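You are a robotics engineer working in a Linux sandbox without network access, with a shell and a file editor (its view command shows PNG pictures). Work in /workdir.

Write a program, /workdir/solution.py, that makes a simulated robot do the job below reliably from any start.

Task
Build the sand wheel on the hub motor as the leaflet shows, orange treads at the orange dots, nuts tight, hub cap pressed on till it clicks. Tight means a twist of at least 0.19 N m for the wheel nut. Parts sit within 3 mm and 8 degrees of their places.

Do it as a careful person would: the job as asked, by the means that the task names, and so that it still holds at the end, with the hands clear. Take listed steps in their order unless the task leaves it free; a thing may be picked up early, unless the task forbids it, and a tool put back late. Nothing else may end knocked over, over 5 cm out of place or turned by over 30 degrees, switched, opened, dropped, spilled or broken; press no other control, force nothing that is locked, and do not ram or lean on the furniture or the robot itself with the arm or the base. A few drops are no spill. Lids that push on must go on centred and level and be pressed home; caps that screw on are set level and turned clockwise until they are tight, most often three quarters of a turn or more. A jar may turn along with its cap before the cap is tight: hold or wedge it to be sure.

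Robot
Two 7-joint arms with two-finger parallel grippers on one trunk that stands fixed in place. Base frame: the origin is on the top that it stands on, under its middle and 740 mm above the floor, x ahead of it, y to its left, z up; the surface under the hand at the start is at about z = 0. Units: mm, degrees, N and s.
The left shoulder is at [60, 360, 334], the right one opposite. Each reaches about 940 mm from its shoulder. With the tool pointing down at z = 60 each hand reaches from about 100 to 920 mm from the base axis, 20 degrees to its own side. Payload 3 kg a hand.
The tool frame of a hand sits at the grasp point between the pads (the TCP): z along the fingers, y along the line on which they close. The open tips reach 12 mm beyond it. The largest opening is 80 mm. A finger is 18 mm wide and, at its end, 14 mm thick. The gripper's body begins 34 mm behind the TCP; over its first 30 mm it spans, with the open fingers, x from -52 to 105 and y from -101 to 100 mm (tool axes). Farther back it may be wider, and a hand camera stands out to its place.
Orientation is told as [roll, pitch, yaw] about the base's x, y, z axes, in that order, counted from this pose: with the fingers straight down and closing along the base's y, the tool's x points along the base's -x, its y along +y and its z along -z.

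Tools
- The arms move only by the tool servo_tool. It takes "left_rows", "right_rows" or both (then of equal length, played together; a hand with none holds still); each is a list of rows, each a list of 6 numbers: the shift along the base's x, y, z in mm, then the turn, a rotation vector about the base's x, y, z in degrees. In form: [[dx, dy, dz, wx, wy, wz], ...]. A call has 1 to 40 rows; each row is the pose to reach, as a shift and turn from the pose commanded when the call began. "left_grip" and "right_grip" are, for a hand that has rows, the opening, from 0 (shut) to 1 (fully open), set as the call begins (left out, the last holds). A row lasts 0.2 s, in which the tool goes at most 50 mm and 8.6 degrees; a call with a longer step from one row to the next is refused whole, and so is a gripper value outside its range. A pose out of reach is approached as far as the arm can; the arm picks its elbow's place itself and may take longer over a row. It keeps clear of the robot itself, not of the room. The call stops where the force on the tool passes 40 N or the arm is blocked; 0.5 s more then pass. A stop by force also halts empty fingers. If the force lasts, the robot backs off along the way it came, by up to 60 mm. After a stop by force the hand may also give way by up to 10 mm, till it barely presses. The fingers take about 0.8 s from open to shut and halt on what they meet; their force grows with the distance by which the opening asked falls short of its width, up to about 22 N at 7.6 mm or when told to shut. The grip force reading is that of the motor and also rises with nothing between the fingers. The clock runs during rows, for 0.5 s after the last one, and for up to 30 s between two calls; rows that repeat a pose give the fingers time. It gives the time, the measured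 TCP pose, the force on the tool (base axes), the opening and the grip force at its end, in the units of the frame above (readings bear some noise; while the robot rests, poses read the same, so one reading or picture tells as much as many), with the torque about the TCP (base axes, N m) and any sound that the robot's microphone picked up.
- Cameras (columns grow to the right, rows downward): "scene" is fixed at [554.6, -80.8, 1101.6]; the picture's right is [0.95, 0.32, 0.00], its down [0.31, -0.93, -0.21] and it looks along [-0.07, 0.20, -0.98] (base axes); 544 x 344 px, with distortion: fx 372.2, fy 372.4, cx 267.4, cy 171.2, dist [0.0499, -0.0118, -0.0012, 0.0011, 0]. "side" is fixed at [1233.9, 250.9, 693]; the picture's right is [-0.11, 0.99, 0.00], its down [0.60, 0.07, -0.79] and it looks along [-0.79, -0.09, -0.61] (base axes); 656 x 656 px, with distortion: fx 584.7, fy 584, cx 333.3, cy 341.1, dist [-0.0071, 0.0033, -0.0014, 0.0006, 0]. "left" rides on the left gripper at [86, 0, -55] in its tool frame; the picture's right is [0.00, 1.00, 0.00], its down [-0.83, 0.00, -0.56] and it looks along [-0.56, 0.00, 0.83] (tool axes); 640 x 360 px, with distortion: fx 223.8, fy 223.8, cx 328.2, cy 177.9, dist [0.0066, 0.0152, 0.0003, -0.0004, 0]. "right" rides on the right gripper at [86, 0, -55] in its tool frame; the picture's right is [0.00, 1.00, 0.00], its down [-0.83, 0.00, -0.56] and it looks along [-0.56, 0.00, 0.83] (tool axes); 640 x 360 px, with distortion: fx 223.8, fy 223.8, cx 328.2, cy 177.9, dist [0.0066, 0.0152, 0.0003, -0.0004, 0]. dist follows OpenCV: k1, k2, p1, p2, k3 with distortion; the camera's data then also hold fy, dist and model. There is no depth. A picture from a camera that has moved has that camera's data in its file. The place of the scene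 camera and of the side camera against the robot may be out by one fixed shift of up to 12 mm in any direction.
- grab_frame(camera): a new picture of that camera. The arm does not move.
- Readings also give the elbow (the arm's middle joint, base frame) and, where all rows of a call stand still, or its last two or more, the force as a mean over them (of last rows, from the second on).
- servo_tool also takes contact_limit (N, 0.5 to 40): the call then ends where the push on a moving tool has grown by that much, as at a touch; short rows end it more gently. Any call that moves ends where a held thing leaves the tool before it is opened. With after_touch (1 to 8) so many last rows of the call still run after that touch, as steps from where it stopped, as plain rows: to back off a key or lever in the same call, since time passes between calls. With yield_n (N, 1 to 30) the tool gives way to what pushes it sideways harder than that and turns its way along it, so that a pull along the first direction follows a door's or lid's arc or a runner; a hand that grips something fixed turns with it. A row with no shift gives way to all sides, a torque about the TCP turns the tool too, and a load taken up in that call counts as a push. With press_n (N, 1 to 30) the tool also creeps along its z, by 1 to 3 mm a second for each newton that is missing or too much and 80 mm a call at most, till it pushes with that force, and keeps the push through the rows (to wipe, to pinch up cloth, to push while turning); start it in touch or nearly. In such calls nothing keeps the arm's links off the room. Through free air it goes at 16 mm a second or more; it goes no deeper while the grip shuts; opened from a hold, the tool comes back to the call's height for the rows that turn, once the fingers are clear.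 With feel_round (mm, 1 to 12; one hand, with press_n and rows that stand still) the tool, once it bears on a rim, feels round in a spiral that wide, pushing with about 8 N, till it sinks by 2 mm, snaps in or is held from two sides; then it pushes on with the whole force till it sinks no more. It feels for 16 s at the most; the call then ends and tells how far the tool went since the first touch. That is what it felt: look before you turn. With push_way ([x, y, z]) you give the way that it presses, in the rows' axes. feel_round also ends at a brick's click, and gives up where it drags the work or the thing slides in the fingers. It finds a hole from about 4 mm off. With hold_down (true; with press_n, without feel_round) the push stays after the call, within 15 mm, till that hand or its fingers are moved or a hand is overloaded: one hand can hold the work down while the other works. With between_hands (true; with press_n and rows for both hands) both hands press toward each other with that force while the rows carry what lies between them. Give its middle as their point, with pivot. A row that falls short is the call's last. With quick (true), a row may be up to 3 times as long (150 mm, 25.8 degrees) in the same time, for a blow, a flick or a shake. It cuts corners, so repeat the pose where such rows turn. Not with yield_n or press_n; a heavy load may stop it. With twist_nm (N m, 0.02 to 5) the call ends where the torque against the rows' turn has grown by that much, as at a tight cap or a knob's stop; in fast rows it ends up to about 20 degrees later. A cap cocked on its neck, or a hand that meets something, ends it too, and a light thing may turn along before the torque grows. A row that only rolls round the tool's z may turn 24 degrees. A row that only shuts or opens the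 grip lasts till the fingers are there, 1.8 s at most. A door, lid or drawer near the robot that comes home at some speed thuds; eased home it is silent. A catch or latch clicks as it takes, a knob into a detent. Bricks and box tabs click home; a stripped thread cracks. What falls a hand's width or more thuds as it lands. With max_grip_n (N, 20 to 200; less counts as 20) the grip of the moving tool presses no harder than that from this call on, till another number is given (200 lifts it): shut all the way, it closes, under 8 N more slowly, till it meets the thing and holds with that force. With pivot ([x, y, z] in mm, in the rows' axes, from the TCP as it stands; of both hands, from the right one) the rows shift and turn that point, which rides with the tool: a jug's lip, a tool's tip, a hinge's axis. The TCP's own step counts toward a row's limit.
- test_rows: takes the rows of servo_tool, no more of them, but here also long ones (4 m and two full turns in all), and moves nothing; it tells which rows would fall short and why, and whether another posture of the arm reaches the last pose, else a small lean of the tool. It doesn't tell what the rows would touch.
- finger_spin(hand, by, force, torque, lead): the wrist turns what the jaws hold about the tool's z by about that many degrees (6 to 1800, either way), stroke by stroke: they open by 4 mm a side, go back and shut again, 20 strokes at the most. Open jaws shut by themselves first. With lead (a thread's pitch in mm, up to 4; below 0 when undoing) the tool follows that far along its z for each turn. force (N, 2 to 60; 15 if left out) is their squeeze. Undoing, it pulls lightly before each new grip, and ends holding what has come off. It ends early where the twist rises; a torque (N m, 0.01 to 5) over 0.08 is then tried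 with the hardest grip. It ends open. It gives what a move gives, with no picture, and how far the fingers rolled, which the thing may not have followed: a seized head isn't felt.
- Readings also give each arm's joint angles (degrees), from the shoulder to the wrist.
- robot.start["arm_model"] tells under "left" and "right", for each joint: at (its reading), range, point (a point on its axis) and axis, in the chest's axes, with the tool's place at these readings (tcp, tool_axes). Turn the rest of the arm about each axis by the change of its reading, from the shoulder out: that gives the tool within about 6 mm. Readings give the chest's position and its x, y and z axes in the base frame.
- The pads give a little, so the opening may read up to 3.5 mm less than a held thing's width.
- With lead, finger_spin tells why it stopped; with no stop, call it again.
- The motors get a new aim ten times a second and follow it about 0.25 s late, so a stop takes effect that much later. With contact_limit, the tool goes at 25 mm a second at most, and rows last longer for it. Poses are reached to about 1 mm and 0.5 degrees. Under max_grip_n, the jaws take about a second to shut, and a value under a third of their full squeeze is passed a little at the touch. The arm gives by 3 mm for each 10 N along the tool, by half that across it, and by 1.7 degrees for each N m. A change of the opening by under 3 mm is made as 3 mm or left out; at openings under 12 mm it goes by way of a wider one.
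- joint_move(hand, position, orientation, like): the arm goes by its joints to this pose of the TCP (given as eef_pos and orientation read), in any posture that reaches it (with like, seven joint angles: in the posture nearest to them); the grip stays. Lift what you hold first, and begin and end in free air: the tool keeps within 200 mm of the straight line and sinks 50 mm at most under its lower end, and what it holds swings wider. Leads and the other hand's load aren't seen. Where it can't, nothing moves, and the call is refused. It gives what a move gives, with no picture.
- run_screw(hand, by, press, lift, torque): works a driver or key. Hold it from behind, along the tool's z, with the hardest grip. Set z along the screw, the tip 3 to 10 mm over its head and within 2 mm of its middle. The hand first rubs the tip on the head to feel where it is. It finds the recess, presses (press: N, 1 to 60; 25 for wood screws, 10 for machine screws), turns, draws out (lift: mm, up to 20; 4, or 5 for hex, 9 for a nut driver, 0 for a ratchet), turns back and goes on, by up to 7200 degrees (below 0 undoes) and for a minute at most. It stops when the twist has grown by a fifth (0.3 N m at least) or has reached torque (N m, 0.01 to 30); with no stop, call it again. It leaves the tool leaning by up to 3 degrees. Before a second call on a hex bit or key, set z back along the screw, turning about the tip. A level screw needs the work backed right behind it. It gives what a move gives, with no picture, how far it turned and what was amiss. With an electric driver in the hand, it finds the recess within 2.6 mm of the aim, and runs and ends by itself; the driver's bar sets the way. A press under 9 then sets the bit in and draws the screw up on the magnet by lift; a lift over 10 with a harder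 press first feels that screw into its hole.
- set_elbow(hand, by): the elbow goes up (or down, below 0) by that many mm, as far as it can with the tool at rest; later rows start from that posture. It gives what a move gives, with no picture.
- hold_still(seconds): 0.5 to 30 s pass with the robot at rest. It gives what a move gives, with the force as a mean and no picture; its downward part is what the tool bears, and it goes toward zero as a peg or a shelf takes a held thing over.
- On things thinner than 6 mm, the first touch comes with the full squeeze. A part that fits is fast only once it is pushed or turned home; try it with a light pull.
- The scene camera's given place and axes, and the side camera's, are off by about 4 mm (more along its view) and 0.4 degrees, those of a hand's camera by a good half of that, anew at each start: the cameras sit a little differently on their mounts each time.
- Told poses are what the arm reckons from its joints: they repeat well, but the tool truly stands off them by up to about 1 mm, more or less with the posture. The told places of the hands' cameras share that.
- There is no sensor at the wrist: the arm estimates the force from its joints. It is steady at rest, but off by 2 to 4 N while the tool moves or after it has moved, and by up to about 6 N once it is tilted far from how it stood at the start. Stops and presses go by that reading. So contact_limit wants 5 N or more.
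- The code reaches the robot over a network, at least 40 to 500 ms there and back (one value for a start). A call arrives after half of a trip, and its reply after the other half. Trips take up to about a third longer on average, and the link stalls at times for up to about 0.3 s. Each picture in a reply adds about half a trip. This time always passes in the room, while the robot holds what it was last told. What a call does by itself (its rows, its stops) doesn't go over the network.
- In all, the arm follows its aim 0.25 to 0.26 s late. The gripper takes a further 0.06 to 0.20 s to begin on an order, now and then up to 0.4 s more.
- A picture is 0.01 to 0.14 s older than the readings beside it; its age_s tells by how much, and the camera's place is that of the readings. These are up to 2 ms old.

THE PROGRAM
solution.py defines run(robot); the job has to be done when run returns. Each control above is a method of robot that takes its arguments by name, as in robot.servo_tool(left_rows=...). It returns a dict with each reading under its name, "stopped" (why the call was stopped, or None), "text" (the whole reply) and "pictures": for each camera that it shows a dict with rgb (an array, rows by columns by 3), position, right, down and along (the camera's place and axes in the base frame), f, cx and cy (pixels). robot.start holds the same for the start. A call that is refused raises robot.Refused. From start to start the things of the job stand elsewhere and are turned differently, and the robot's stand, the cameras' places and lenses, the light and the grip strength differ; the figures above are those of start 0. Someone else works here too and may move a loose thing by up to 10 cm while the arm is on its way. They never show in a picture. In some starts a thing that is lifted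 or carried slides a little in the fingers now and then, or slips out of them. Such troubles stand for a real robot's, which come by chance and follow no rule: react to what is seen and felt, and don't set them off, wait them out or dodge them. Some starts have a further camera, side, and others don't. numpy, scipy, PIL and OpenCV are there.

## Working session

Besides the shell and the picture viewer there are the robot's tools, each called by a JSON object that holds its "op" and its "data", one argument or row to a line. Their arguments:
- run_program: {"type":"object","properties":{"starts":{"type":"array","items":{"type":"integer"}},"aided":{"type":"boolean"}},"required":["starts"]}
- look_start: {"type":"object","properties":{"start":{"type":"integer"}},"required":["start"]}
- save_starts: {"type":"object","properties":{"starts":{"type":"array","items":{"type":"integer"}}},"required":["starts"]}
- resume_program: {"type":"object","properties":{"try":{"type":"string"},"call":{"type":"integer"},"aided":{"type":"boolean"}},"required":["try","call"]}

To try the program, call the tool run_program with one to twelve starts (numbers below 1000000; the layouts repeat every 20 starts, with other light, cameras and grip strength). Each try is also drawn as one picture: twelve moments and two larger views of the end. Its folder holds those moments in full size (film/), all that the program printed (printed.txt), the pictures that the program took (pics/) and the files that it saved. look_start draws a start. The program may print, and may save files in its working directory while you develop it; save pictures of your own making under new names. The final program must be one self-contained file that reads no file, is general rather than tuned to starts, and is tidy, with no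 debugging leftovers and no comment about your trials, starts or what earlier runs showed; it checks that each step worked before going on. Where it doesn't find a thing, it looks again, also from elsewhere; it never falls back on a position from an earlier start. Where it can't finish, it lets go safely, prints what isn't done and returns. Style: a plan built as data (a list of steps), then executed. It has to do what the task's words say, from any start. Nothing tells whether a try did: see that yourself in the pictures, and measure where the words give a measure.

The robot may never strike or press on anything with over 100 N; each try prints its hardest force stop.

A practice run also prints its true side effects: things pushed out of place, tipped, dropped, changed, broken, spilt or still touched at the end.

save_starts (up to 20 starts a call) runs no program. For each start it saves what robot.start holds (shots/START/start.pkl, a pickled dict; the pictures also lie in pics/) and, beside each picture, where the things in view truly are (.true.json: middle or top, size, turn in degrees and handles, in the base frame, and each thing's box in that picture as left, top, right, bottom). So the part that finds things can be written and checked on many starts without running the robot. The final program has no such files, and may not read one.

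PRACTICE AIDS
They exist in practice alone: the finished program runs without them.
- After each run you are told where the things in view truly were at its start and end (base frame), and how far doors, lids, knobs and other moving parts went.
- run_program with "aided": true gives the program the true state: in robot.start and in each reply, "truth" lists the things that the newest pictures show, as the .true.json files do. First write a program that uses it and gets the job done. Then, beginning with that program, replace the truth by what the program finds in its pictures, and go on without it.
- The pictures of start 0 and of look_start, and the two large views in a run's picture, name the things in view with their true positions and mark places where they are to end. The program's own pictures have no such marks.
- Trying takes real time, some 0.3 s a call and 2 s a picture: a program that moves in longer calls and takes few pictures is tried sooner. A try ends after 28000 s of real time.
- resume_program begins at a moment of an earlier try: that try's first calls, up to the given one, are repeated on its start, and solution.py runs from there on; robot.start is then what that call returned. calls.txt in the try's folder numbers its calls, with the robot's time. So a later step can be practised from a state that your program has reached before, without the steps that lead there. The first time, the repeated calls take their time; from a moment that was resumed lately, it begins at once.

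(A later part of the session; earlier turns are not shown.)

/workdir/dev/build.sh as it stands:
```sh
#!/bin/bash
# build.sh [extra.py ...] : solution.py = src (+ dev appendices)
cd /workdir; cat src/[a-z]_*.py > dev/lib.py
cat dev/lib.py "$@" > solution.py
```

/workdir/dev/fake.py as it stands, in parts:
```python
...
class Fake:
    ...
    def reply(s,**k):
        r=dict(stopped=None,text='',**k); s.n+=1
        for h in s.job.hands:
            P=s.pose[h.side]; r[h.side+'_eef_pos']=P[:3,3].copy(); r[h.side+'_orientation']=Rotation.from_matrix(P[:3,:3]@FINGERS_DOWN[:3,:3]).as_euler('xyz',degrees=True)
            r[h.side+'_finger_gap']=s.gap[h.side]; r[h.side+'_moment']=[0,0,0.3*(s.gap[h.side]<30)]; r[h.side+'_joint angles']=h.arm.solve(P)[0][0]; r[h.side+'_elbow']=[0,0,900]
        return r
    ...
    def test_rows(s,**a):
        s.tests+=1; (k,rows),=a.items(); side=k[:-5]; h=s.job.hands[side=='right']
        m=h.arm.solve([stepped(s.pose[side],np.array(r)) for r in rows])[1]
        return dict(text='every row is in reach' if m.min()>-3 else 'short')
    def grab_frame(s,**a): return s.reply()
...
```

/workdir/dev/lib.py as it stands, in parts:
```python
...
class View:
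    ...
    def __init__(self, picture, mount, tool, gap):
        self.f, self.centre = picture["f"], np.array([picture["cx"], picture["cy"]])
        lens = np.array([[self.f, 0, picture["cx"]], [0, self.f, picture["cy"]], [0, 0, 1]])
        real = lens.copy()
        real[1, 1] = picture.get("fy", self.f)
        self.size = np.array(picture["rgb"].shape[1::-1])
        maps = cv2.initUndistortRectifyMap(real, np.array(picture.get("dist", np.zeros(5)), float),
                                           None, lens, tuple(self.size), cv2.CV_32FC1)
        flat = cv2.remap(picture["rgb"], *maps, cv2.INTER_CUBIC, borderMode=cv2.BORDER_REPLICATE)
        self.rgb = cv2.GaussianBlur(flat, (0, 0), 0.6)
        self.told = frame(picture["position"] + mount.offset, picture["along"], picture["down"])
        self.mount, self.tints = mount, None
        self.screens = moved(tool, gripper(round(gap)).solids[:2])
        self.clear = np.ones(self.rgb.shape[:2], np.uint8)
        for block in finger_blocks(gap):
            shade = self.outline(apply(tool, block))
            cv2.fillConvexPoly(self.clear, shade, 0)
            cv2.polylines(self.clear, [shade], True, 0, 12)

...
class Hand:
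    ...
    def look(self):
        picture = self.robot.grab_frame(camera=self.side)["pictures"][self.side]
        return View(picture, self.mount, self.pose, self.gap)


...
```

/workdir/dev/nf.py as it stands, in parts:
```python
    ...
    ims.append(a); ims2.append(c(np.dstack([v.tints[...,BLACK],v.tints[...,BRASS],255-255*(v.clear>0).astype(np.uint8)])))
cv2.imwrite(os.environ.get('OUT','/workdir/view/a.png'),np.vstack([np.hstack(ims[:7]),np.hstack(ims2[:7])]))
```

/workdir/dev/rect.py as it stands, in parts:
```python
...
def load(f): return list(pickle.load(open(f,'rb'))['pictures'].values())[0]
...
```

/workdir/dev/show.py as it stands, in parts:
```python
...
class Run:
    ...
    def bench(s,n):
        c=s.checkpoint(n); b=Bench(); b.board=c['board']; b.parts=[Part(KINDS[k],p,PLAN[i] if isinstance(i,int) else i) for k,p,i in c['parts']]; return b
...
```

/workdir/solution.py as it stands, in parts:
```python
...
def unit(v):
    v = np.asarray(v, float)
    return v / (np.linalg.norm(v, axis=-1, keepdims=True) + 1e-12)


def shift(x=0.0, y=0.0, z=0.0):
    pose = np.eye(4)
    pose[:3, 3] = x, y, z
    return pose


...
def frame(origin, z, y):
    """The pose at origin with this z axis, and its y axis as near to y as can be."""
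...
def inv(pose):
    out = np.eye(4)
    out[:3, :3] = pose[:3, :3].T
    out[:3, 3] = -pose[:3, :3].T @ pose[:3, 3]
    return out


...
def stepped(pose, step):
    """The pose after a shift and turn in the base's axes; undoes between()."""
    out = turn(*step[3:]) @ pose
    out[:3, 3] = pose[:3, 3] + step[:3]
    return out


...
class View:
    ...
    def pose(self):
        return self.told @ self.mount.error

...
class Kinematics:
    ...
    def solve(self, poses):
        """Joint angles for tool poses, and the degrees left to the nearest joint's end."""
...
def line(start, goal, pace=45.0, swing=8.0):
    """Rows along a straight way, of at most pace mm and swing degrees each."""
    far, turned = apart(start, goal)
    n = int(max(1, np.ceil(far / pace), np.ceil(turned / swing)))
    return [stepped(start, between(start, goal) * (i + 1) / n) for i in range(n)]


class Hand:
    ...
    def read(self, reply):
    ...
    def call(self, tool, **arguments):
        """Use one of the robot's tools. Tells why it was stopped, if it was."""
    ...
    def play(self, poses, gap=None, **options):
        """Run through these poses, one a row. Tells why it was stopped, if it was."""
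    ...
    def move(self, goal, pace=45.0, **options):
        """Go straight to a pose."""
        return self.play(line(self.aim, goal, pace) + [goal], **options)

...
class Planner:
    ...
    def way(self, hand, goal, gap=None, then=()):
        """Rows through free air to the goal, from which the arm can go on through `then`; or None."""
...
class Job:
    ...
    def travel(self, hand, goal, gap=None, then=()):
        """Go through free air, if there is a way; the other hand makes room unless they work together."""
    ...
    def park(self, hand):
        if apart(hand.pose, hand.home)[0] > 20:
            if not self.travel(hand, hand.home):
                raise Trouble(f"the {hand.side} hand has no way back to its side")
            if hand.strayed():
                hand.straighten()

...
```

View /workdir/runs/036_start110/film.png

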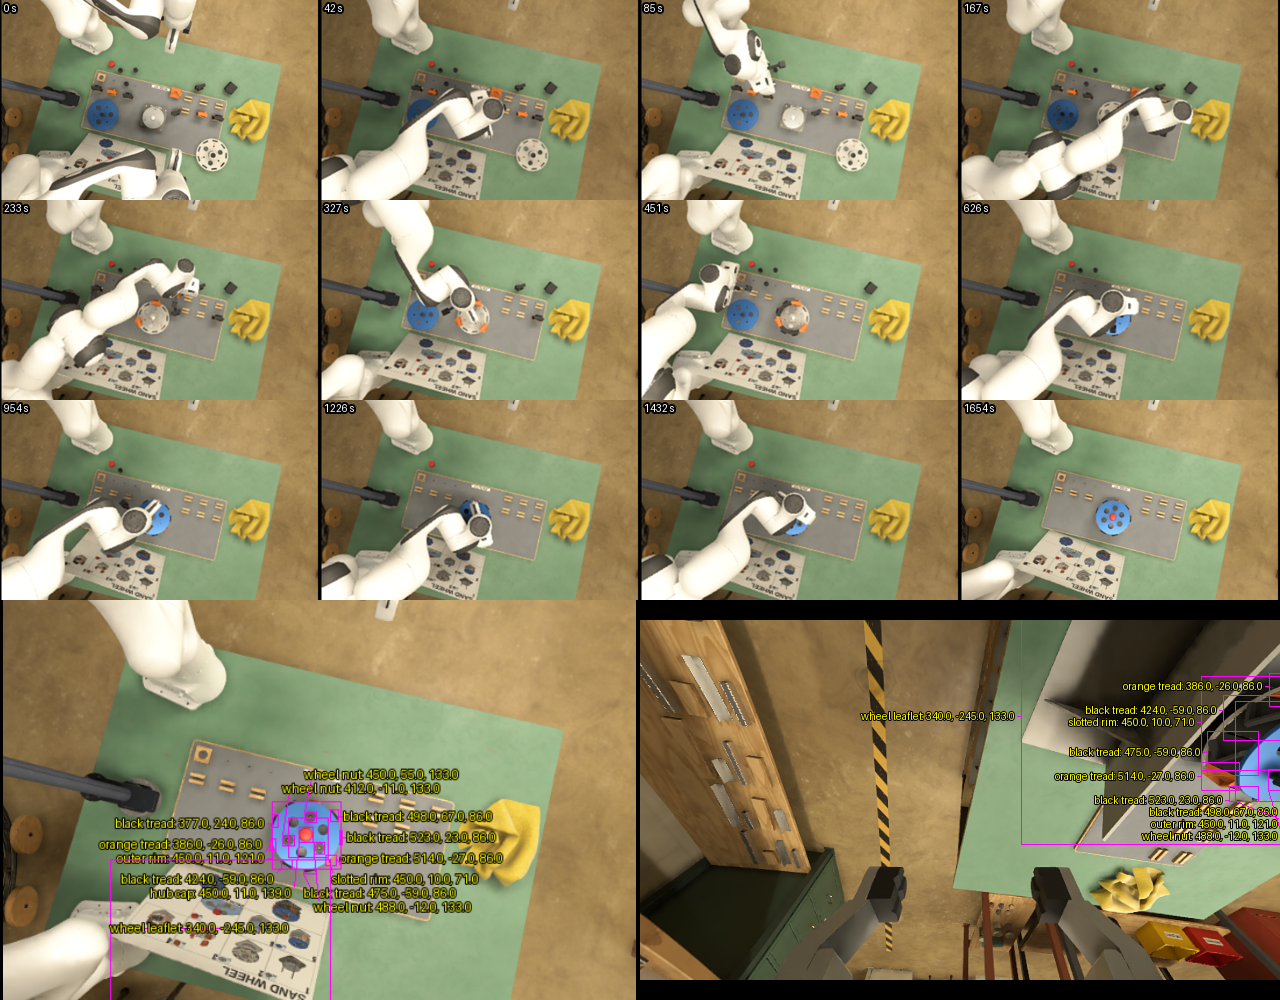

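```bash
cd /workdir; python3 - <<'EOF'
import json,glob,numpy as np,cv2,os
r='runs/036_start109'
L=[l.split() for l in open(r+'/calls.txt')]
G=[(int(l[0]),float(l[1])) for l in L if l[3]=='grab_frame']
P=sorted(f for f in glob.glob(r+'/pics/*.json') if not os.path.basename(f).startswith('000'))
print(len(G),len(P))
ims=[]
for (n,t),f in zip(G,P):
    if 500<=n<=560:
        j=json.load(open(f)); print(n,t,os.path.basename(f),j['position'],j['right'])
        im=cv2.imread(f[:-4]+'png'); cv2.putText(im,f'{n} {os.path.basename(f)}',(5,20),0,0.6,(0,255,255),2); ims.append(im)
ims=ims[-6:]
cv2.imwrite('view/a.png',np.vstack([np.hstack(ims[i:i+2]) for i in range(0,6,2)]))
# film of 110
F=sorted(glob.glob('runs/036_start110/film/*.png')); ims=[cv2.imread(f) for f in F]; print(ims[0].shape)
h,w=ims[0].shape[:2]
c=[]
for f,im in zip(F,ims):
    x=cv2.resize(im[int(h*.55):,int(w*.05):int(w*.6)],(425,220),interpolation=cv2.INTER_CUBIC); cv2.putText(x,os.path.basename(f),(5,20),0,0.6,(0,255,255),2); c.append(x)
cv2.imwrite('view/b.png',np.vstack([np.hstack(c[i:i+3]) for i in range(0,12,3)]))
EOF
for s in 108 109 110 111 112 113 114 115 116 117 118 119; do echo -n "$s: "; grep -c joint_move runs/036_start$s/calls.txt | tr '\n' ' '; grep -c set_elbow runs/036_start$s/calls.txt | tr '\n' ' ';  grep -c finger_spin runs/036_start$s/calls.txt; done
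```

```text
139 139
505 1016.3 556_right.json [492.2, -19.7, 263.0] [-0.8635, -0.5044, -0.003]
508 1019.0 559_right.json [451.3, -31.0, 236.7] [-1.0, -0.0059, -0.0012]
516 1080.5 568_right.json [449.9, -31.1, 237.1] [-1.0, -0.004, -0.009]
524 1141.5 577_right.json [450.9, -31.0, 236.3] [-1.0, -0.0027, -0.0033]
545 1222.0 599_right.json [493.7, -18.7, 236.3] [-0.8642, -0.5032, -0.0009]
548 1226.2 602_right.json [523.7, 96.8, 300.6] [0.5042, -0.8636, 0.0024]
551 1233.9 605_right.json [375.5, 96.1, 300.2] [0.4971, 0.8677, 0.0032]
554 1238.4 608_right.json [449.4, -32.5, 300.1] [-1.0, -0.0007, -0.0056]
(400, 640, 3)
108: 1 4 9
109: 3 0 10
110: 0 1 10
111: 0 0 9
112: 1 0 10
113: 0 0 10
114: 0 6 9
115: 0 4 9
116: 1 4 9
117: 1 0 10
118: 0 1 11
119: 0 6 10
```

View /workdir/view/a.png

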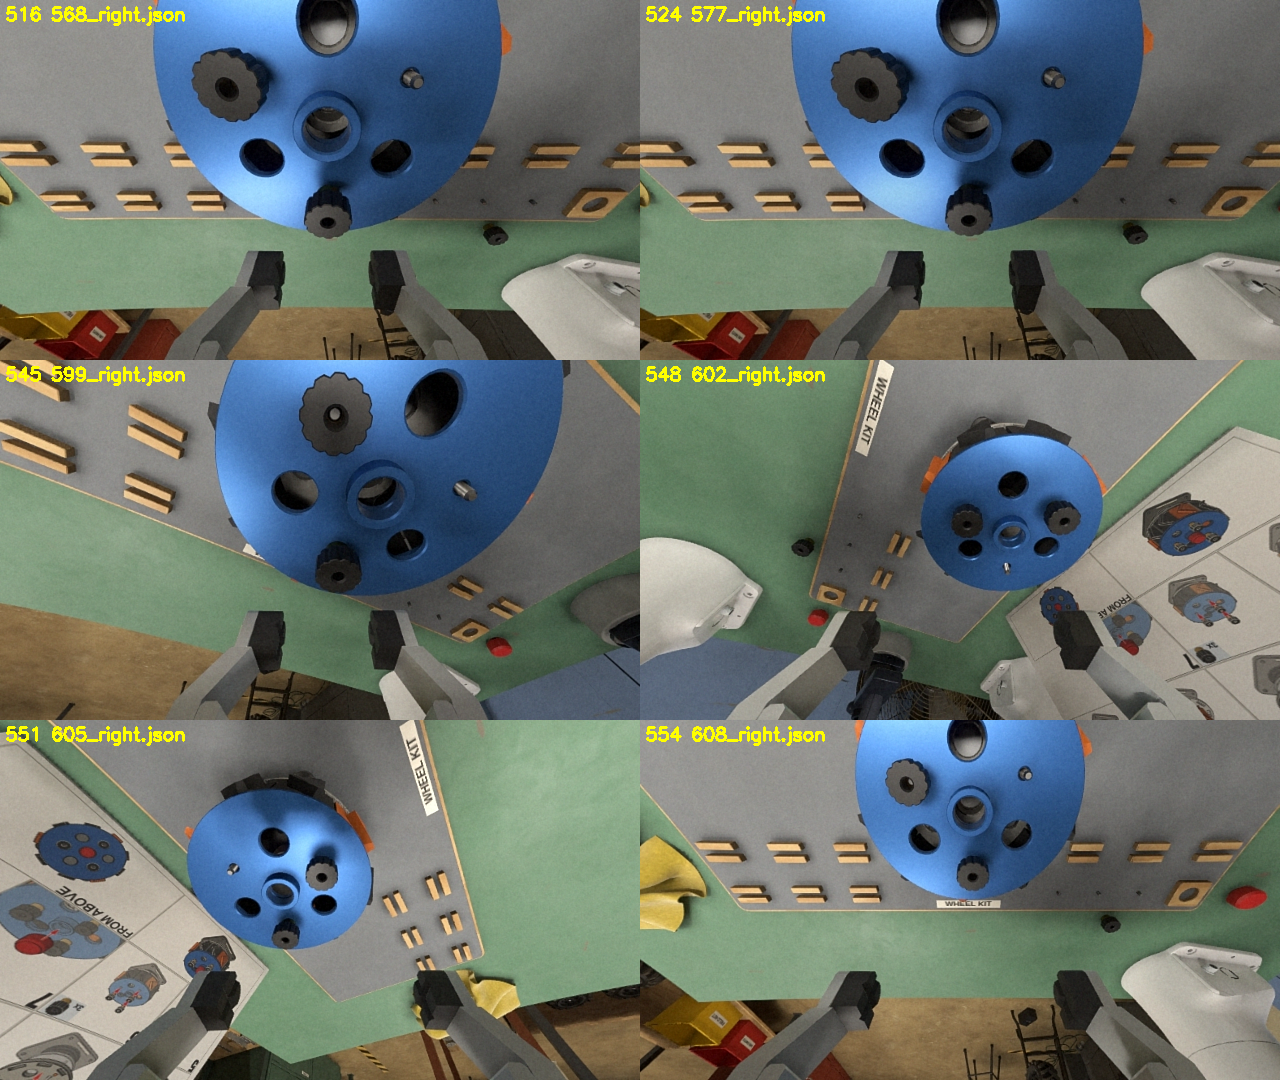

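View /workdir/view/b.png

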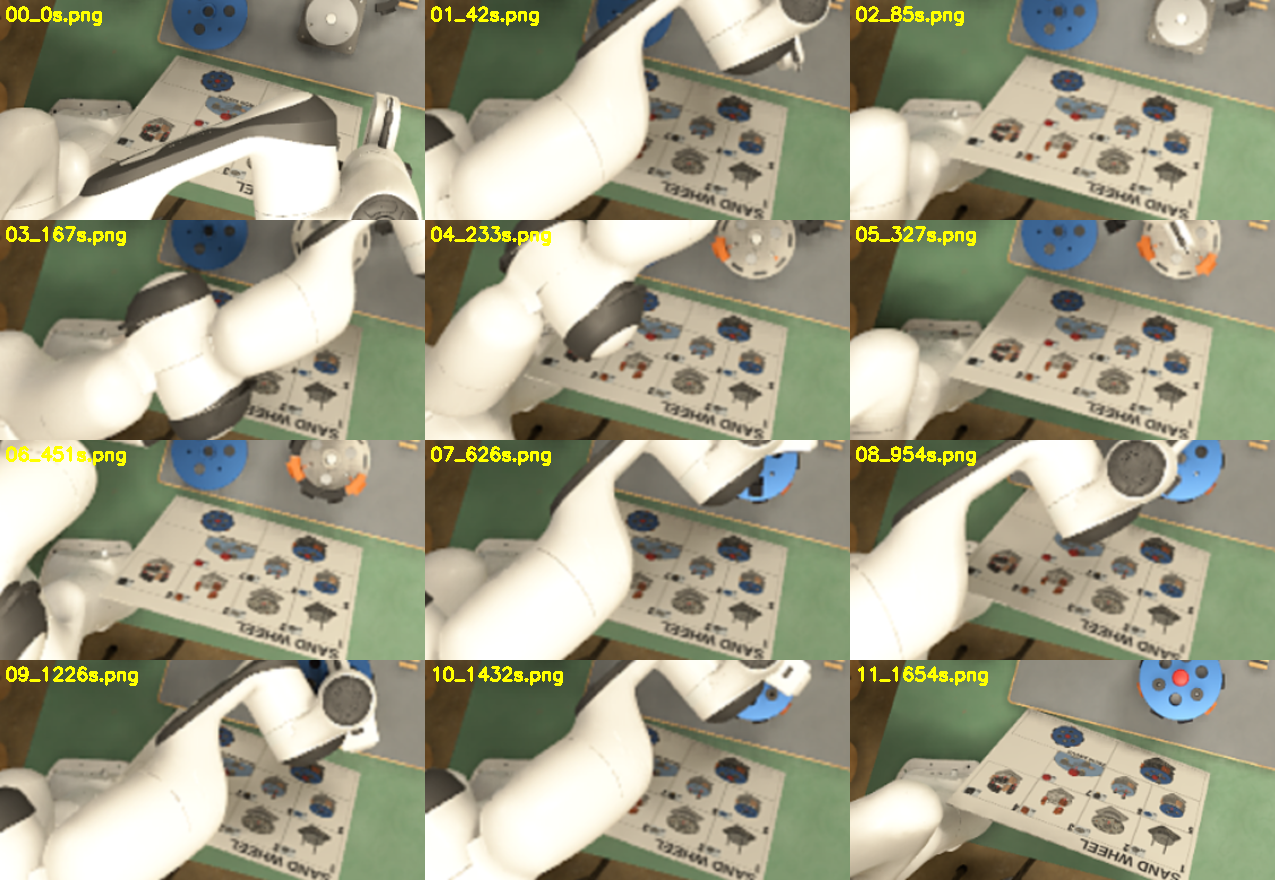

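```bash
cd /workdir; python3 - <<'EOF'
import json,glob,numpy as np,cv2,os
r='runs/036_start110'
L=[l.split() for l in open(r+'/calls.txt')]
out=[];p=0
for l in L:
    n,t,k=int(l[0]),float(l[1]),l[3]
    if n>=660: out.append(f"{n}{ {'servo_tool':'','grab_frame':'G','test_rows':'T','finger_spin':'SPIN','set_elbow':'E'}.get(k,k)}:{t-p:.1f}")
    p=t
print(' '.join(out))
G=[(int(l[0]),float(l[1])) for l in L if l[3]=='grab_frame']
P=sorted(f for f in glob.glob(r+'/pics/*.json') if not os.path.basename(f).startswith('000'))
ims=[]
for (n,t),f in list(zip(G,P))[-9:]:
        j=json.load(open(f)); print(n,t,os.path.basename(f),j['position'],j['right'],j['along'])
        im=cv2.resize(cv2.imread(f[:-4]+'png'),(426,240)); cv2.putText(im,f'{n} {t}',(5,20),0,0.6,(0,255,255),2); ims.append(im)
cv2.imwrite('view/a.png',np.vstack([np.hstack(ims[i:i+3]) for i in range(0,9,3)]))
EOF
for s in 108 109 112 116 117; do grep -H joint_move runs/036_start$s/calls.txt; done
```

```text
660:1.8 661:1.6 662:2.0 663:2.0 664:1.8 665:1.6 666:2.0 667:1.0 668:1.7 669:1.0 670:2.0 671:1.0 672:1.8 673:1.0 674:1.9 675:1.0 676:1.8 677:1.0 678:1.8 679:2.0 680:1.7 681:1.7 682:1.3 683T:3.6 684:3.0 685G:0.1 686:1.3 687:2.8 688:2.0 689:1.6 690:1.2 691G:0.1 692T:0.4 693:3.0 694G:0.1 695:1.1 696:1.8 697G:0.1 698:1.4 699:1.6 700:1.2 701:1.8 702:1.4 703G:0.1 704T:0.5 705:2.4 706:3.2 707:2.3 708:1.2 709:1.0 710:3.1 711:2.2 712:1.4 713:1.0 714:1.0 715G:0.1 716T:0.4 717:3.4
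532 1355.2 586_right.json [451.3, -31.2, 236.2] [-1.0, -0.0046, -0.0001] [-0.0025, 0.5606, -0.828]
583 1438.2 639_right.json [413.9, -97.5, 236.0] [-1.0, -0.0048, -0.0039] [0.0005, 0.5617, -0.8274]
634 1520.7 691_right.json [489.9, -98.4, 236.2] [-0.9999, -0.0103, -0.0026] [-0.0038, 0.5647, -0.8253]
685 1608.2 743_right.json [219.6, 138.1, 107.4] [-0.8608, -0.5088, -0.003] [-0.3836, 0.6526, -0.6534]
691 1617.2 749_right.json [216.3, 144.4, 103.0] [-0.8614, -0.5079, -0.0032] [-0.3824, 0.6527, -0.6541]
694 1620.7 752_right.json [538.4, -37.2, 217.5] [-0.4794, -0.8776, 0.004] [-0.665, 0.3603, -0.6542]
697 1623.7 755_right.json [538.5, -37.7, 195.2] [-0.4797, -0.8775, -0.0022] [-0.6663, 0.3659, -0.6497]
703 1631.2 761_right.json [551.2, -44.6, 238.3] [-0.4795, -0.8775, -0.0059] [-0.6631, 0.3667, -0.6526]
715 1650.6 773_right.json [451.0, -76.0, 258.8] [-1.0, -0.0019, -0.0083] [0.0058, 0.5603, -0.8283]
runs/036_start108/calls.txt:568 1111.8 s joint_move
runs/036_start109/calls.txt:320 561.4 s joint_move
runs/036_start109/calls.txt:534 1206.2 s joint_move
runs/036_start109/calls.txt:542 1217.5 s joint_move
runs/036_start112/calls.txt:229 378.6 s joint_move
runs/036_start116/calls.txt:215 354.1 s joint_move
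runs/036_start117/calls.txt:228 431.1 s joint_move
```

View /workdir/view/a.png

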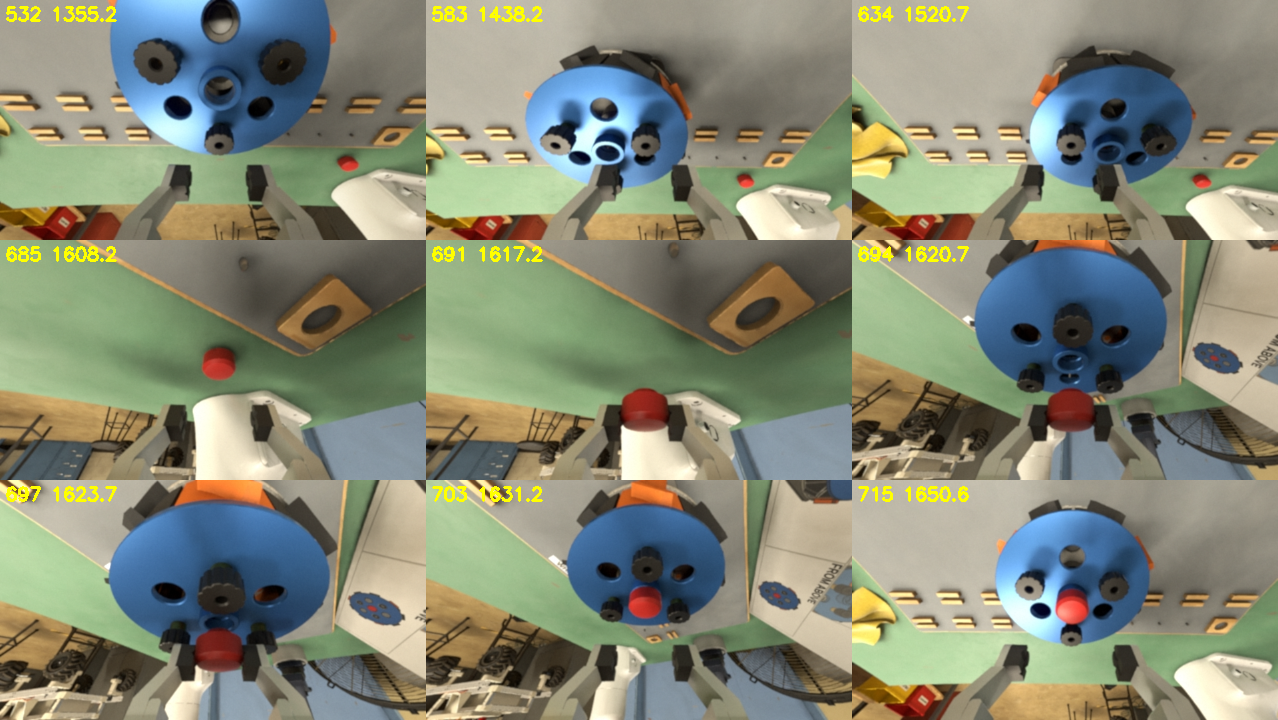

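```bash
cd /workdir; cat > /tmp/probe1.py <<'EOF'

def cam2tool(p,r,a):
    a=unit(a); r=unit(r); cam=frame(p,a,np.cross(a,r)); own=frame((86,0,-55),(-0.56,0,0.83),(-0.83,0,-0.56)); return cam@inv(own)
def run(robot):
    np.set_printoptions(precision=1,suppress=True,linewidth=200)
    job=Job(robot); h=job.hands[1]
    job.bench.board=shift(450,10,0)
    def leaf(tag):
        r=robot.grab_frame(camera='scene'); T=[t for t in r['truth'] if 'leaflet' in t['name']]
        print(tag,h.pose[:3,3].round(),np.round(h.reply['right_joint angles']).astype(int),np.round(h.reply['right_elbow']),[(t['centre'],t.get('turn',t.get('yaw'))) for t in T])
        return T
    print(leaf('start'))
    job.park(job.hands[0])
    A=cam2tool([489.9,-98.4,236.2],[-0.9999,-0.0103,-0.0026],[-0.0038,0.5647,-0.8253])
    B=cam2tool([219.6,138.1,107.4],[-0.8608,-0.5088,-0.003],[-0.3836,0.6526,-0.6534])
    C=cam2tool([538.4,-37.2,217.5],[-0.4794,-0.8776,0.004],[-0.665,0.3603,-0.6542])
    job.travel(h,A,38); leaf('A')
    for goal,tag,k in ((B,'toB',3),(B@shift(z=35),'down',1),(C,'toC',4),(h.home,'home',5)):
        rows=job.planner.way(h,goal,38) if tag!='down' else line(h.aim,goal,20)
        for i in range(0,len(rows),k):
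            s=h.play(rows[i:i+k]); leaf(f'{tag} {s or ""}')
EOF
dev/build.sh /tmp/probe1.py; python3 -m py_compile solution.py
```

```text
(no output)
```

{"op": "run_program", "data": {
  "starts": [110],
  "aided": true
}}

```text
start 110: the program ran to its end; ended at 28 s after 37 calls; force stops 0; side effects: none; picture: runs/037_start110/film.png
truly, at the start (base frame, mm): slotted rim middle [788.0, -101.0, 25.0], turned -180.0 degrees; orange tread middle [687.0, 90.0, 41.0], turned 90.0 degrees; black tread middle [770.0, 90.0, 41.0], turned 90.0 degrees; black tread middle [559.0, 63.0, 40.0], turned -56.0 degrees; orange tread middle [535.0, 165.0, 25.0], turned -46.0 degrees; black tread middle [808.0, 257.0, 14.0], turned 101.0 degrees; black tread middle [650.0, 223.0, 29.0], turned -62.0 degrees; orange tread middle [213.0, 89.0, 41.0], turned 90.0 degrees; black tread middle [296.0, 89.0, 41.0], turned 90.0 degrees; black tread middle [130.0, 89.0, 41.0], turned 90.0 degrees; outer rim middle [188.0, -38.0, 23.0], turned 165.0 degrees; wheel nut middle [295.0, 235.0, 12.0], turned 110.0 degrees; wheel nut middle [268.0, 149.0, 23.0], turned 74.0 degrees; wheel nut middle [217.0, 214.0, 12.0], turned 37.0 degrees; hub cap middle [161.0, 236.0, 12.0], turned -42.0 degrees; wheel leaflet middle [348.0, -248.0, 133.0], turned 179.0 degrees
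truly, at the end (base frame, mm): slotted rim middle [788.0, -101.0, 25.0], turned -180.0 degrees; orange tread middle [687.0, 90.0, 41.0], turned 90.0 degrees; black tread middle [770.0, 90.0, 41.0], turned 90.0 degrees; black tread middle [559.0, 63.0, 40.0], turned -56.0 degrees; orange tread middle [535.0, 165.0, 25.0], turned -46.0 degrees; black tread middle [808.0, 257.0, 14.0], turned 101.0 degrees; black tread middle [650.0, 223.0, 29.0], turned -62.0 degrees; orange tread middle [213.0, 89.0, 41.0], turned 90.0 degrees; black tread middle [296.0, 89.0, 41.0], turned 90.0 degrees; black tread middle [130.0, 89.0, 41.0], turned 90.0 degrees; outer rim middle [188.0, -38.0, 23.0], turned 165.0 degrees; wheel nut middle [295.0, 235.0, 12.0], turned 110.0 degrees; wheel nut middle [268.0, 149.0, 23.0], turned 74.0 degrees; wheel nut middle [217.0, 214.0, 12.0], turned 37.0 degrees; hub cap middle [161.0, 236.0, 12.0], turned -42.0 degrees; wheel leaflet middle [348.0, -248.0, 133.0], turned 179.0 degrees
start [ 562. -177.  347.] [ 14  -3   6 120   0  63  20] [ 122. -336.  654.] [([348.0, -248.0, 133.0], 179.0)]
[{'name': 'wheel leaflet', 'centre': [348.0, -248.0, 133.0], 'size': [420.0, 193.0, 265.0], 'yaw': 179.0, 'tilt': 0, 'foot_top_z': [0.0, 265.0]}]
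A [489. -12. 182.] [ 22  13  18 126  -6  41 -47] [ 189. -282.  624.] []
toB  [404.  85. 153.] [ 26  18  25 127  -2  33 -52] [ 197. -255.  611.] []
toB  [297. 158. 123.] [ 32  24  32 129  -2  24 -54] [ 201. -223.  595.] []
toB  [249. 179. 102.] [ 36  27  32 129  -4  19 -53] [ 203. -204.  583.] []
toB  [170. 222.  77.] [ 51  32  26 125  -9  15 -40] [ 179. -159.  563.] []
toB  [170. 222.  77.] [ 50  32  26 125  -9  15 -41] [ 179. -159.  563.] []
down  [168. 226.  60.] [ 52  35  24 124 -10  14 -40] [ 181. -148.  552.] []
down  [166. 230.  43.] [ 54  37  23 122 -11  12 -39] [ 183. -137.  539.] []
toC  [244. 185. 109.] [ 37  27  32 129  -4  19 -52] [ 198. -203.  585.] []
toC  [386.  93. 158.] [  9  22  42 126   0  38 -90] [ 223. -277.  604.] []
toC  [453.   9. 187.] [  -4   18   44  124    2   48 -113] [ 216. -312.  617.] []
home  [ 523. -124.  250.] [-12   4  36 127  10  55 -93] [ 157. -331.  644.] []
home  [ 545. -266.  306.] [-19  -7  27 129  11  60 -69] [ 107. -336.  656.] [([348.0, -248.0, 133.0], 179.0)]
home  [ 522. -398.  354.] [-27 -16  20 132   9  65 -45] [  62. -329.  659.] [([348.0, -248.0, 133.0], 179.0)]
home  [ 489. -469.  379.] [-33 -21  17 133   7  67 -30] [  39. -318.  657.] [([348.0, -248.0, 133.0], 179.0)]
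```

```bash
cd /workdir; cat > /tmp/probe2.py <<'EOF'

def cam2tool(p,r,a):
    a=unit(a); r=unit(r); cam=frame(p,a,np.cross(a,r)); own=frame((86,0,-55),(-0.56,0,0.83),(-0.83,0,-0.56)); return cam@inv(own)
def run(robot):
    np.set_printoptions(precision=1,suppress=True,linewidth=200)
    import pickle
    base=pickle.load(open('/workdir/shots/9/start.pkl','rb'))
    robot.start={**base,**robot.start} if 'arm_model' not in robot.start else robot.start
    job=Job(robot); h=job.hands[1]
    job.bench.board=shift(450,10,0)
    def st(tag):
        print(tag,h.pose[:3,3].round(1),np.round(h.reply['right_orientation']),np.round(h.reply['right_joint angles']).astype(int),np.round(h.reply['right_elbow']),h.reply['right_ft_force'],h.gap)
    def leaf(tag):
        r=robot.grab_frame(camera='scene'); r2=robot.grab_frame(camera='side') if 0 else r
        st(tag); print('    ',[(t['centre'],t.get('yaw')) for t in r.get('truth',[]) if 'leaflet' in t['name']])
    st('start'); print('plain',h.arm.solve(h.pose)[0].round(), 'range',h.arm.low,h.arm.high)
    if robot.start['t']<1300:
        h.call("finger_spin", hand=h.side, by=780, force=25, torque=0.3, lead=1.0); print(h.reply['text']); st('spun')
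        print(robot.test_rows(right_rows=[[0,0,30,0,0,0]])['text'])
        h.move(shift(z=30)@h.aim,10); print(h.reply['text'][:700]); st('lift')
        return
    leaf('now')
    B=cam2tool([219.6,138.1,107.4],[-0.8608,-0.5088,-0.003],[-0.3836,0.6526,-0.6534])
    C=cam2tool([538.4,-37.2,217.5],[-0.4794,-0.8776,0.004],[-0.665,0.3603,-0.6542])
    D=cam2tool([451.0,-76.0,258.8],[-1.0,-0.0019,-0.0083],[0.0058,0.5603,-0.8283])
    for goal,tag,k in ((B,'toB',5),(B@shift(z=35),'down',2),(C,'toC',5),(D,'toD',9),(h.home,'home',4)):
        rows=job.planner.way(h,goal,38) if tag!='down' else line(h.aim,goal,20)
        for i in range(0,len(rows),k):
            s=h.play(rows[i:i+k]); leaf(f'{tag} {s or ""}')
EOF
dev/build.sh /tmp/probe2.py; python3 -m py_compile solution.py
```

```text
(no output)
```

{"op": "resume_program", "data": {
  "try": "036_start109",
  "call": 527,
  "aided": true
}}

```text
start 109: the program ran to its end; ended at 1199 s after 3 calls; force stops 0; side effects: none; picture: runs/038_start109/film.png
truly, at the start (base frame, mm): slotted rim middle [731.0, -40.0, 25.0], turned -93.0 degrees; orange tread middle [685.0, 88.0, 41.0], turned 90.0 degrees; black tread middle [770.0, 89.0, 41.0], turned 93.0 degrees; black tread middle [558.0, 57.0, 40.0], turned 49.0 degrees; orange tread middle [575.0, 204.0, 16.0], turned -58.0 degrees; black tread middle [729.0, 115.0, 31.0], turned 58.0 degrees; black tread middle [736.0, 239.0, 14.0], turned -176.0 degrees; orange tread middle [213.0, 89.0, 41.0], turned 90.0 degrees; black tread middle [296.0, 89.0, 41.0], turned 90.0 degrees; black tread middle [130.0, 89.0, 41.0], turned 90.0 degrees; outer rim middle [188.0, -38.0, 23.0], turned 165.0 degrees; wheel nut middle [315.0, 152.0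, 23.0], turned 180.0 degrees; wheel nut middle [277.0, 220.0, 12.0], turned -68.0 degrees; wheel nut middle [218.0, 211.0, 12.0], turned 70.0 degrees; hub cap middle [42.0, 161.0, 12.0], turned 150.0 degrees; wheel leaflet middle [426.0, -277.0, 133.0], turned 177.0 degrees
truly, at the end (base frame, mm): slotted rim middle [450.0, 10.0, 71.0], turned -59.0 degrees; orange tread middle [515.0, -26.0, 86.0], turned -29.0 degrees; black tread middle [377.0, 22.0, 86.0], turned 169.0 degrees; black tread middle [498.0, 67.0, 86.0], turned 50.0 degrees; orange tread middle [387.0, -28.0, 86.0], turned -149.0 degrees; black tread middle [523.0, 24.0, 86.0], turned 10.0 degrees; black tread middle [476.0, -60.0, 86.0], turned -70.0 degrees; orange tread middle [450.0, 84.0, 86.0], turned 90.0 degrees; black tread middle [402.0, 66.0, 86.0], turned 132.0 degrees; black tread middle [426.0, -60.0, 86.0], turned -110.0 degrees; outer rim middle [451.0, 10.0, 121.0], turned 60.0 degrees; wheel nut middle [488.0, -12.0, 133.0], turned 128.0 degrees; wheel nut middle [450.0, 54.0, 133.0], turned -85.0 degrees; wheel nut middle [218.0, 211.0, 12.0], turned 70.0 degrees; hub cap middle [42.0, 161.0, 12.0], turned 150.0 degrees; hub motor middle [450.0, 10.0, 71.0], turned 180.0 degrees
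start [451.4  54.9 150.3] [-0. -0. 90.] [ 49  19  -2 123   1  38 -44] [ 180. -227.  607.] [-0.3, 0.9, -0.2] 38.5
plain [[ 47.  19.   0. 123.  -0.  38. -43.]] range [-164.  -99. -164.    6. -164.  -33. -209.] [164.  99. 164. 174. 164. 179. 119.]
t: 1196.9
left_eef_pos: [500.1, 540.2, 320.4]
left_orientation: [-0.1, -0.1, -0.1]
left_ft_force: [2.6, 1.4, 1.4]
left_mean force: [2.58, 1.38, 1.35]
left_moment: [-0.08, 0.38, -0.02]
left_finger_gap: 40.7
left_finger_force: 0.0
left_joint angles: [-11.1, -11.7, -10.8, 133.4, -2.4, 58.1, -20.5]
left_elbow: [72.1, 378.0, 660.1]
right_eef_pos: [450.0, 54.0, 148.0]
right_orientation: [0.0, 0.0, 20.4]
right_ft_force: [0.0, 0.7, 0.7]
right_mean force: [0.05, 0.79, 0.75]
right_moment: [-0.05, 0.0, 0.14]
right_finger_gap: 38.5
right_finger_force: 0.1
right_joint angles: [59.5, 19.2, -12.8, 123.2, 6.7, 38.2, 21.6]
right_elbow: [166.9, -214.1, 606.0]
chest position: [-0.1, 0.1, 334.0]
chest axes: [[1.0, 0.0, 0.0], [0.0, 1.0, 0.0], [0.0, 0.0, 1.0]]
fingers rolled: 620.0
strokes: 6
stopped: the twist at the wrist rose to the torque asked for
spun [450.  54. 148.] [ 0.  0. 20.] [ 60  19 -13 123   7  38  22] [ 167. -214.  606.] [0.0, 0.7, 0.7] 38.5
every row is in reach
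t: 1198.7
left_eef_pos: [500.2, 540.1, 320.4]
left_orientation: [-0.1, -0.1, -0.1]
left_ft_force: [2.6, 1.3, 1.4]
left_moment: [-0.08, 0.39, -0.01]
left_finger_gap: 40.7
left_finger_force: 0.0
left_joint angles: [-11.1, -11.7, -10.8, 133.4, -2.4, 58.1, -20.5]
left_elbow: [72.1, 378.0, 660.1]
right_eef_pos: [450.0, 53.9, 177.9]
right_orientation: [0.0, 0.0, 20.5]
right_ft_force: [-0.3, 0.4, 1.0]
right_moment: [-0.14, -0.02, -0.01]
right_finger_gap: 38.5
right_finger_force: 0.0
right_joint angles: [59.7, 15.9, -13.2, 122.8, 5.3, 41.9, 22.6]
right_elbow: [158.9, -227.8, 616.0]
right joints allow a turn about the tool's z of: [100.0, -240.0]
chest position: [-0.1, 0.1, 334.0]
chest axes: [[1.0, 
lift [450.   53.9 177.9] [ 0.  0. 20.] [ 60  16 -13 123   5  42  23] [ 159. -228.  616.] [-0.3, 0.4, 1.0] 38.5
```

```bash
cd /workdir; cp /tmp/solution_036.py /workdir/dev/solution_036_clean.py; python3 - <<'EOF'
s=open('/tmp/probe2.py').read()
a=s.index('        h.call("finger_spin"'); b=s.index("        return\n")
s=s[:a]+'''        print(robot.start['text'])
        print(robot.test_rows(right_rows=[[0,0,30,0,0,0]])['text'])
        h.move(shift(z=30)@h.aim,10); print(h.reply['text']); st('lift')
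        h.move(shift(z=30)@h.aim,10); print(h.reply['stopped']); st('lift2')
'''+s[b:]
open('/tmp/probe2.py','w').write(s)
EOF
dev/build.sh /tmp/probe2.py; python3 -m py_compile solution.py
```

```text
(no output)
```

{"op": "resume_program", "data": {
  "try": "036_start109",
  "call": 528,
  "aided": true
}}

```text
start 109: the program ran to its end; ended at 1204 s after 3 calls; force stops 0; side effects: none; picture: runs/039_start109/film.png
truly, at the start (base frame, mm): slotted rim middle [731.0, -40.0, 25.0], turned -93.0 degrees; orange tread middle [685.0, 88.0, 41.0], turned 90.0 degrees; black tread middle [770.0, 89.0, 41.0], turned 93.0 degrees; black tread middle [558.0, 57.0, 40.0], turned 49.0 degrees; orange tread middle [575.0, 204.0, 16.0], turned -58.0 degrees; black tread middle [729.0, 115.0, 31.0], turned 58.0 degrees; black tread middle [736.0, 239.0, 14.0], turned -176.0 degrees; orange tread middle [213.0, 89.0, 41.0], turned 90.0 degrees; black tread middle [296.0, 89.0, 41.0], turned 90.0 degrees; black tread middle [130.0, 89.0, 41.0], turned 90.0 degrees; outer rim middle [188.0, -38.0, 23.0], turned 165.0 degrees; wheel nut middle [315.0, 152.0, 23.0], turned 180.0 degrees; wheel nut middle [277.0, 220.0, 12.0], turned -68.0 degrees; wheel nut middle [218.0, 211.0, 12.0], turned 70.0 degrees; hub cap middle [42.0, 161.0, 12.0], turned 150.0 degrees; wheel leaflet middle [426.0, -277.0, 133.0], turned 177.0 degrees
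truly, at the end (base frame, mm): slotted rim middle [450.0, 10.0, 71.0], turned -59.0 degrees; orange tread middle [515.0, -26.0, 86.0], turned -29.0 degrees; black tread middle [377.0, 22.0, 86.0], turned 169.0 degrees; black tread middle [497.0, 67.0, 86.0], turned 50.0 degrees; orange tread middle [387.0, -28.0, 86.0], turned -149.0 degrees; black tread middle [523.0, 24.0, 86.0], turned 10.0 degrees; black tread middle [476.0, -60.0, 86.0], turned -70.0 degrees; orange tread middle [450.0, 84.0, 86.0], turned 90.0 degrees; black tread middle [402.0, 66.0, 86.0], turned 132.0 degrees; black tread middle [426.0, -60.0, 86.0], turned -110.0 degrees; outer rim middle [451.0, 10.0, 121.0], turned 60.0 degrees; wheel nut middle [488.0, -12.0, 133.0], turned 128.0 degrees; wheel nut middle [450.0, 54.0, 133.0], turned -97.0 degrees; wheel nut middle [218.0, 211.0, 12.0], turned 70.0 degrees; hub cap middle [42.0, 161.0, 12.0], turned 150.0 degrees; hub motor middle [450.0, 10.0, 71.0], turned 180.0 degrees
start [449.8  54.6 149.8] [  -0.    0. -112.] [116  58 -77 118  66  66 119] [ 11. -75. 485.] [-0.8, 0.2, 0.5] 38.5
plain [[  47.   18.    0.  123.    1.   38. -202.]] range [-164.  -99. -164.    6. -164.  -33. -209.] [164.  99. 164. 174. 164. 179. 119.]
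t: 1201.9
left_eef_pos: [500.2, 540.1, 320.4]
left_orientation: [-0.1, -0.1, -0.1]
left_ft_force: [1.2, 0.5, 1.7]
left_mean force: [1.3, 0.61, 1.66]
left_moment: [-0.03, 0.25, -0.04]
left_finger_gap: 40.7
left_finger_force: 0.1
left_joint angles: [-11.1, -11.7, -10.8, 133.4, -2.4, 58.1, -20.5]
left_elbow: [72.0, 378.1, 659.8]
right_eef_pos: [449.8, 54.6, 149.8]
right_orientation: [-0.3, 0.3, -112.3]
right_ft_force: [-0.8, 0.2, 0.5]
right_mean force: [-0.45, -0.41, 0.35]
right_moment: [0.04, -0.01, 0.02]
right_finger_gap: 38.5
right_finger_force: 0.1
right_joint angles: [115.9, 58.3, -77.3, 118.1, 66.0, 65.7, 118.9]
right_elbow: [11.0, -74.9, 485.1]
chest position: [-0.1, 0.1, 334.0]
chest axes: [[1.0, 0.0, 0.0], [0.0, 1.0, 0.0], [0.0, 0.0, 1.0]]
fingers rolled: 780.0
strokes: 7
right hand would fall short: row 1 (row 1: the arm would meet the robot's body; short by 27.0 mm and 0.0 degrees; another posture of the arm reaches the last pose)
t: 1203.0
left_eef_pos: [500.1, 540.2, 320.4]
left_orientation: [-0.1, -0.1, -0.1]
left_ft_force: [1.2, 0.6, 1.8]
left_moment: [-0.05, 0.24, -0.04]
left_finger_gap: 40.7
left_finger_force: 0.0
left_joint angles: [-11.1, -11.7, -10.8, 133.4, -2.4, 58.1, -20.5]
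left_elbow: [72.0, 378.1, 659.8]
right_eef_pos: [449.7, 54.5, 151.9]
right_orientation: [-0.3, 0.3, -112.3]
right_ft_force: [-1.1, 0.3, 0.3]
right_moment: [0.0, -0.02, -0.01]
right_finger_gap: 38.5
right_finger_force: 0.1
right_joint angles: [116.1, 58.1, -77.5, 118.1, 65.8, 65.9, 119.0]
right_elbow: [10.0, -75.0, 486.1]
right hand out of reach, approached as far as the arm can: row 1 (row 1: the arm would meet the robot's body; short by 7.0 mm and 0.0 degrees)
right joints allow a turn about the tool's z of: [0.0, -360.0]
chest position: [-0.1, 0.1, 334.0]
chest axes: [[1.0, 0.0, 0.0], [0.0, 1.0, 0.0], [0.0, 0.0, 1.0]]
lift [449.7  54.5 151.9] [  -0.    0. -112.] [116  58 -78 118  66  66 119] [ 10. -75. 486.] [-1.1, 0.3, 0.3] 38.5
None
lift2 [449.7  54.5 151.9] [  -0.    0. -112.] [116  58 -78 118  66  66 119] [ 10. -75. 486.] [-1.1, 0.2, 0.3] 38.5
```

```bash
cd /workdir; cat > /tmp/probe3.py <<'EOF'

def run(robot):
    np.set_printoptions(precision=1,suppress=True,linewidth=200)
    import pickle
    base=pickle.load(open('/workdir/shots/9/start.pkl','rb'))
    robot.start={**base,**robot.start} if 'arm_model' not in robot.start else robot.start
    job=Job(robot); h=job.hands[1]
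    def st(tag):
        r=h.reply
        print(tag,round(r['t']),h.pose[:3,3].round(1),round(r['right_orientation'][2]),np.round(r['right_joint angles']).astype(int),np.round(r['right_elbow']),r.get('fingers rolled'),r.get('strokes'),(r['stopped'] or '')[:50])
    def roll(yaw):
        now=h.reply['right_orientation'][2]; d=yaw-now
        if d<-100: d+=360
        h.play([stepped(h.aim,np.array([0,0,0,0,0,a])) for a in np.linspace(0,d,int(abs(d)/8)+2)[1:]]); st('rolled')
    st('start')
    # first the recovery from the swung posture: roll back where it stands
    roll(90)
    h.call('set_elbow',hand='right',by=100); st('elbow')
    for yaw,by in ((90,-300),(90,-300),(90,-300),(90,-300),(90,100),(90,200),(90,400),(170,400)):
        if by<0: roll(0) if h.reply['right_orientation'][2]<0 else None
        else: roll(yaw)
        h.call("finger_spin", hand=h.side, by=by, force=25, torque=0.3, lead=np.sign(by)*1.0); st(f'spin {by}')
EOF
dev/build.sh /tmp/probe3.py; python3 -m py_compile solution.py; grep -h finger_spin runs/031_start*/log.txt | awk '{print $4}' | sort -n | uniq -c | sort -rn | head -5
```

```text
     77 780.0
     46 finger_spin
      2 691.0
      2 604.0
      2 570.0
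```

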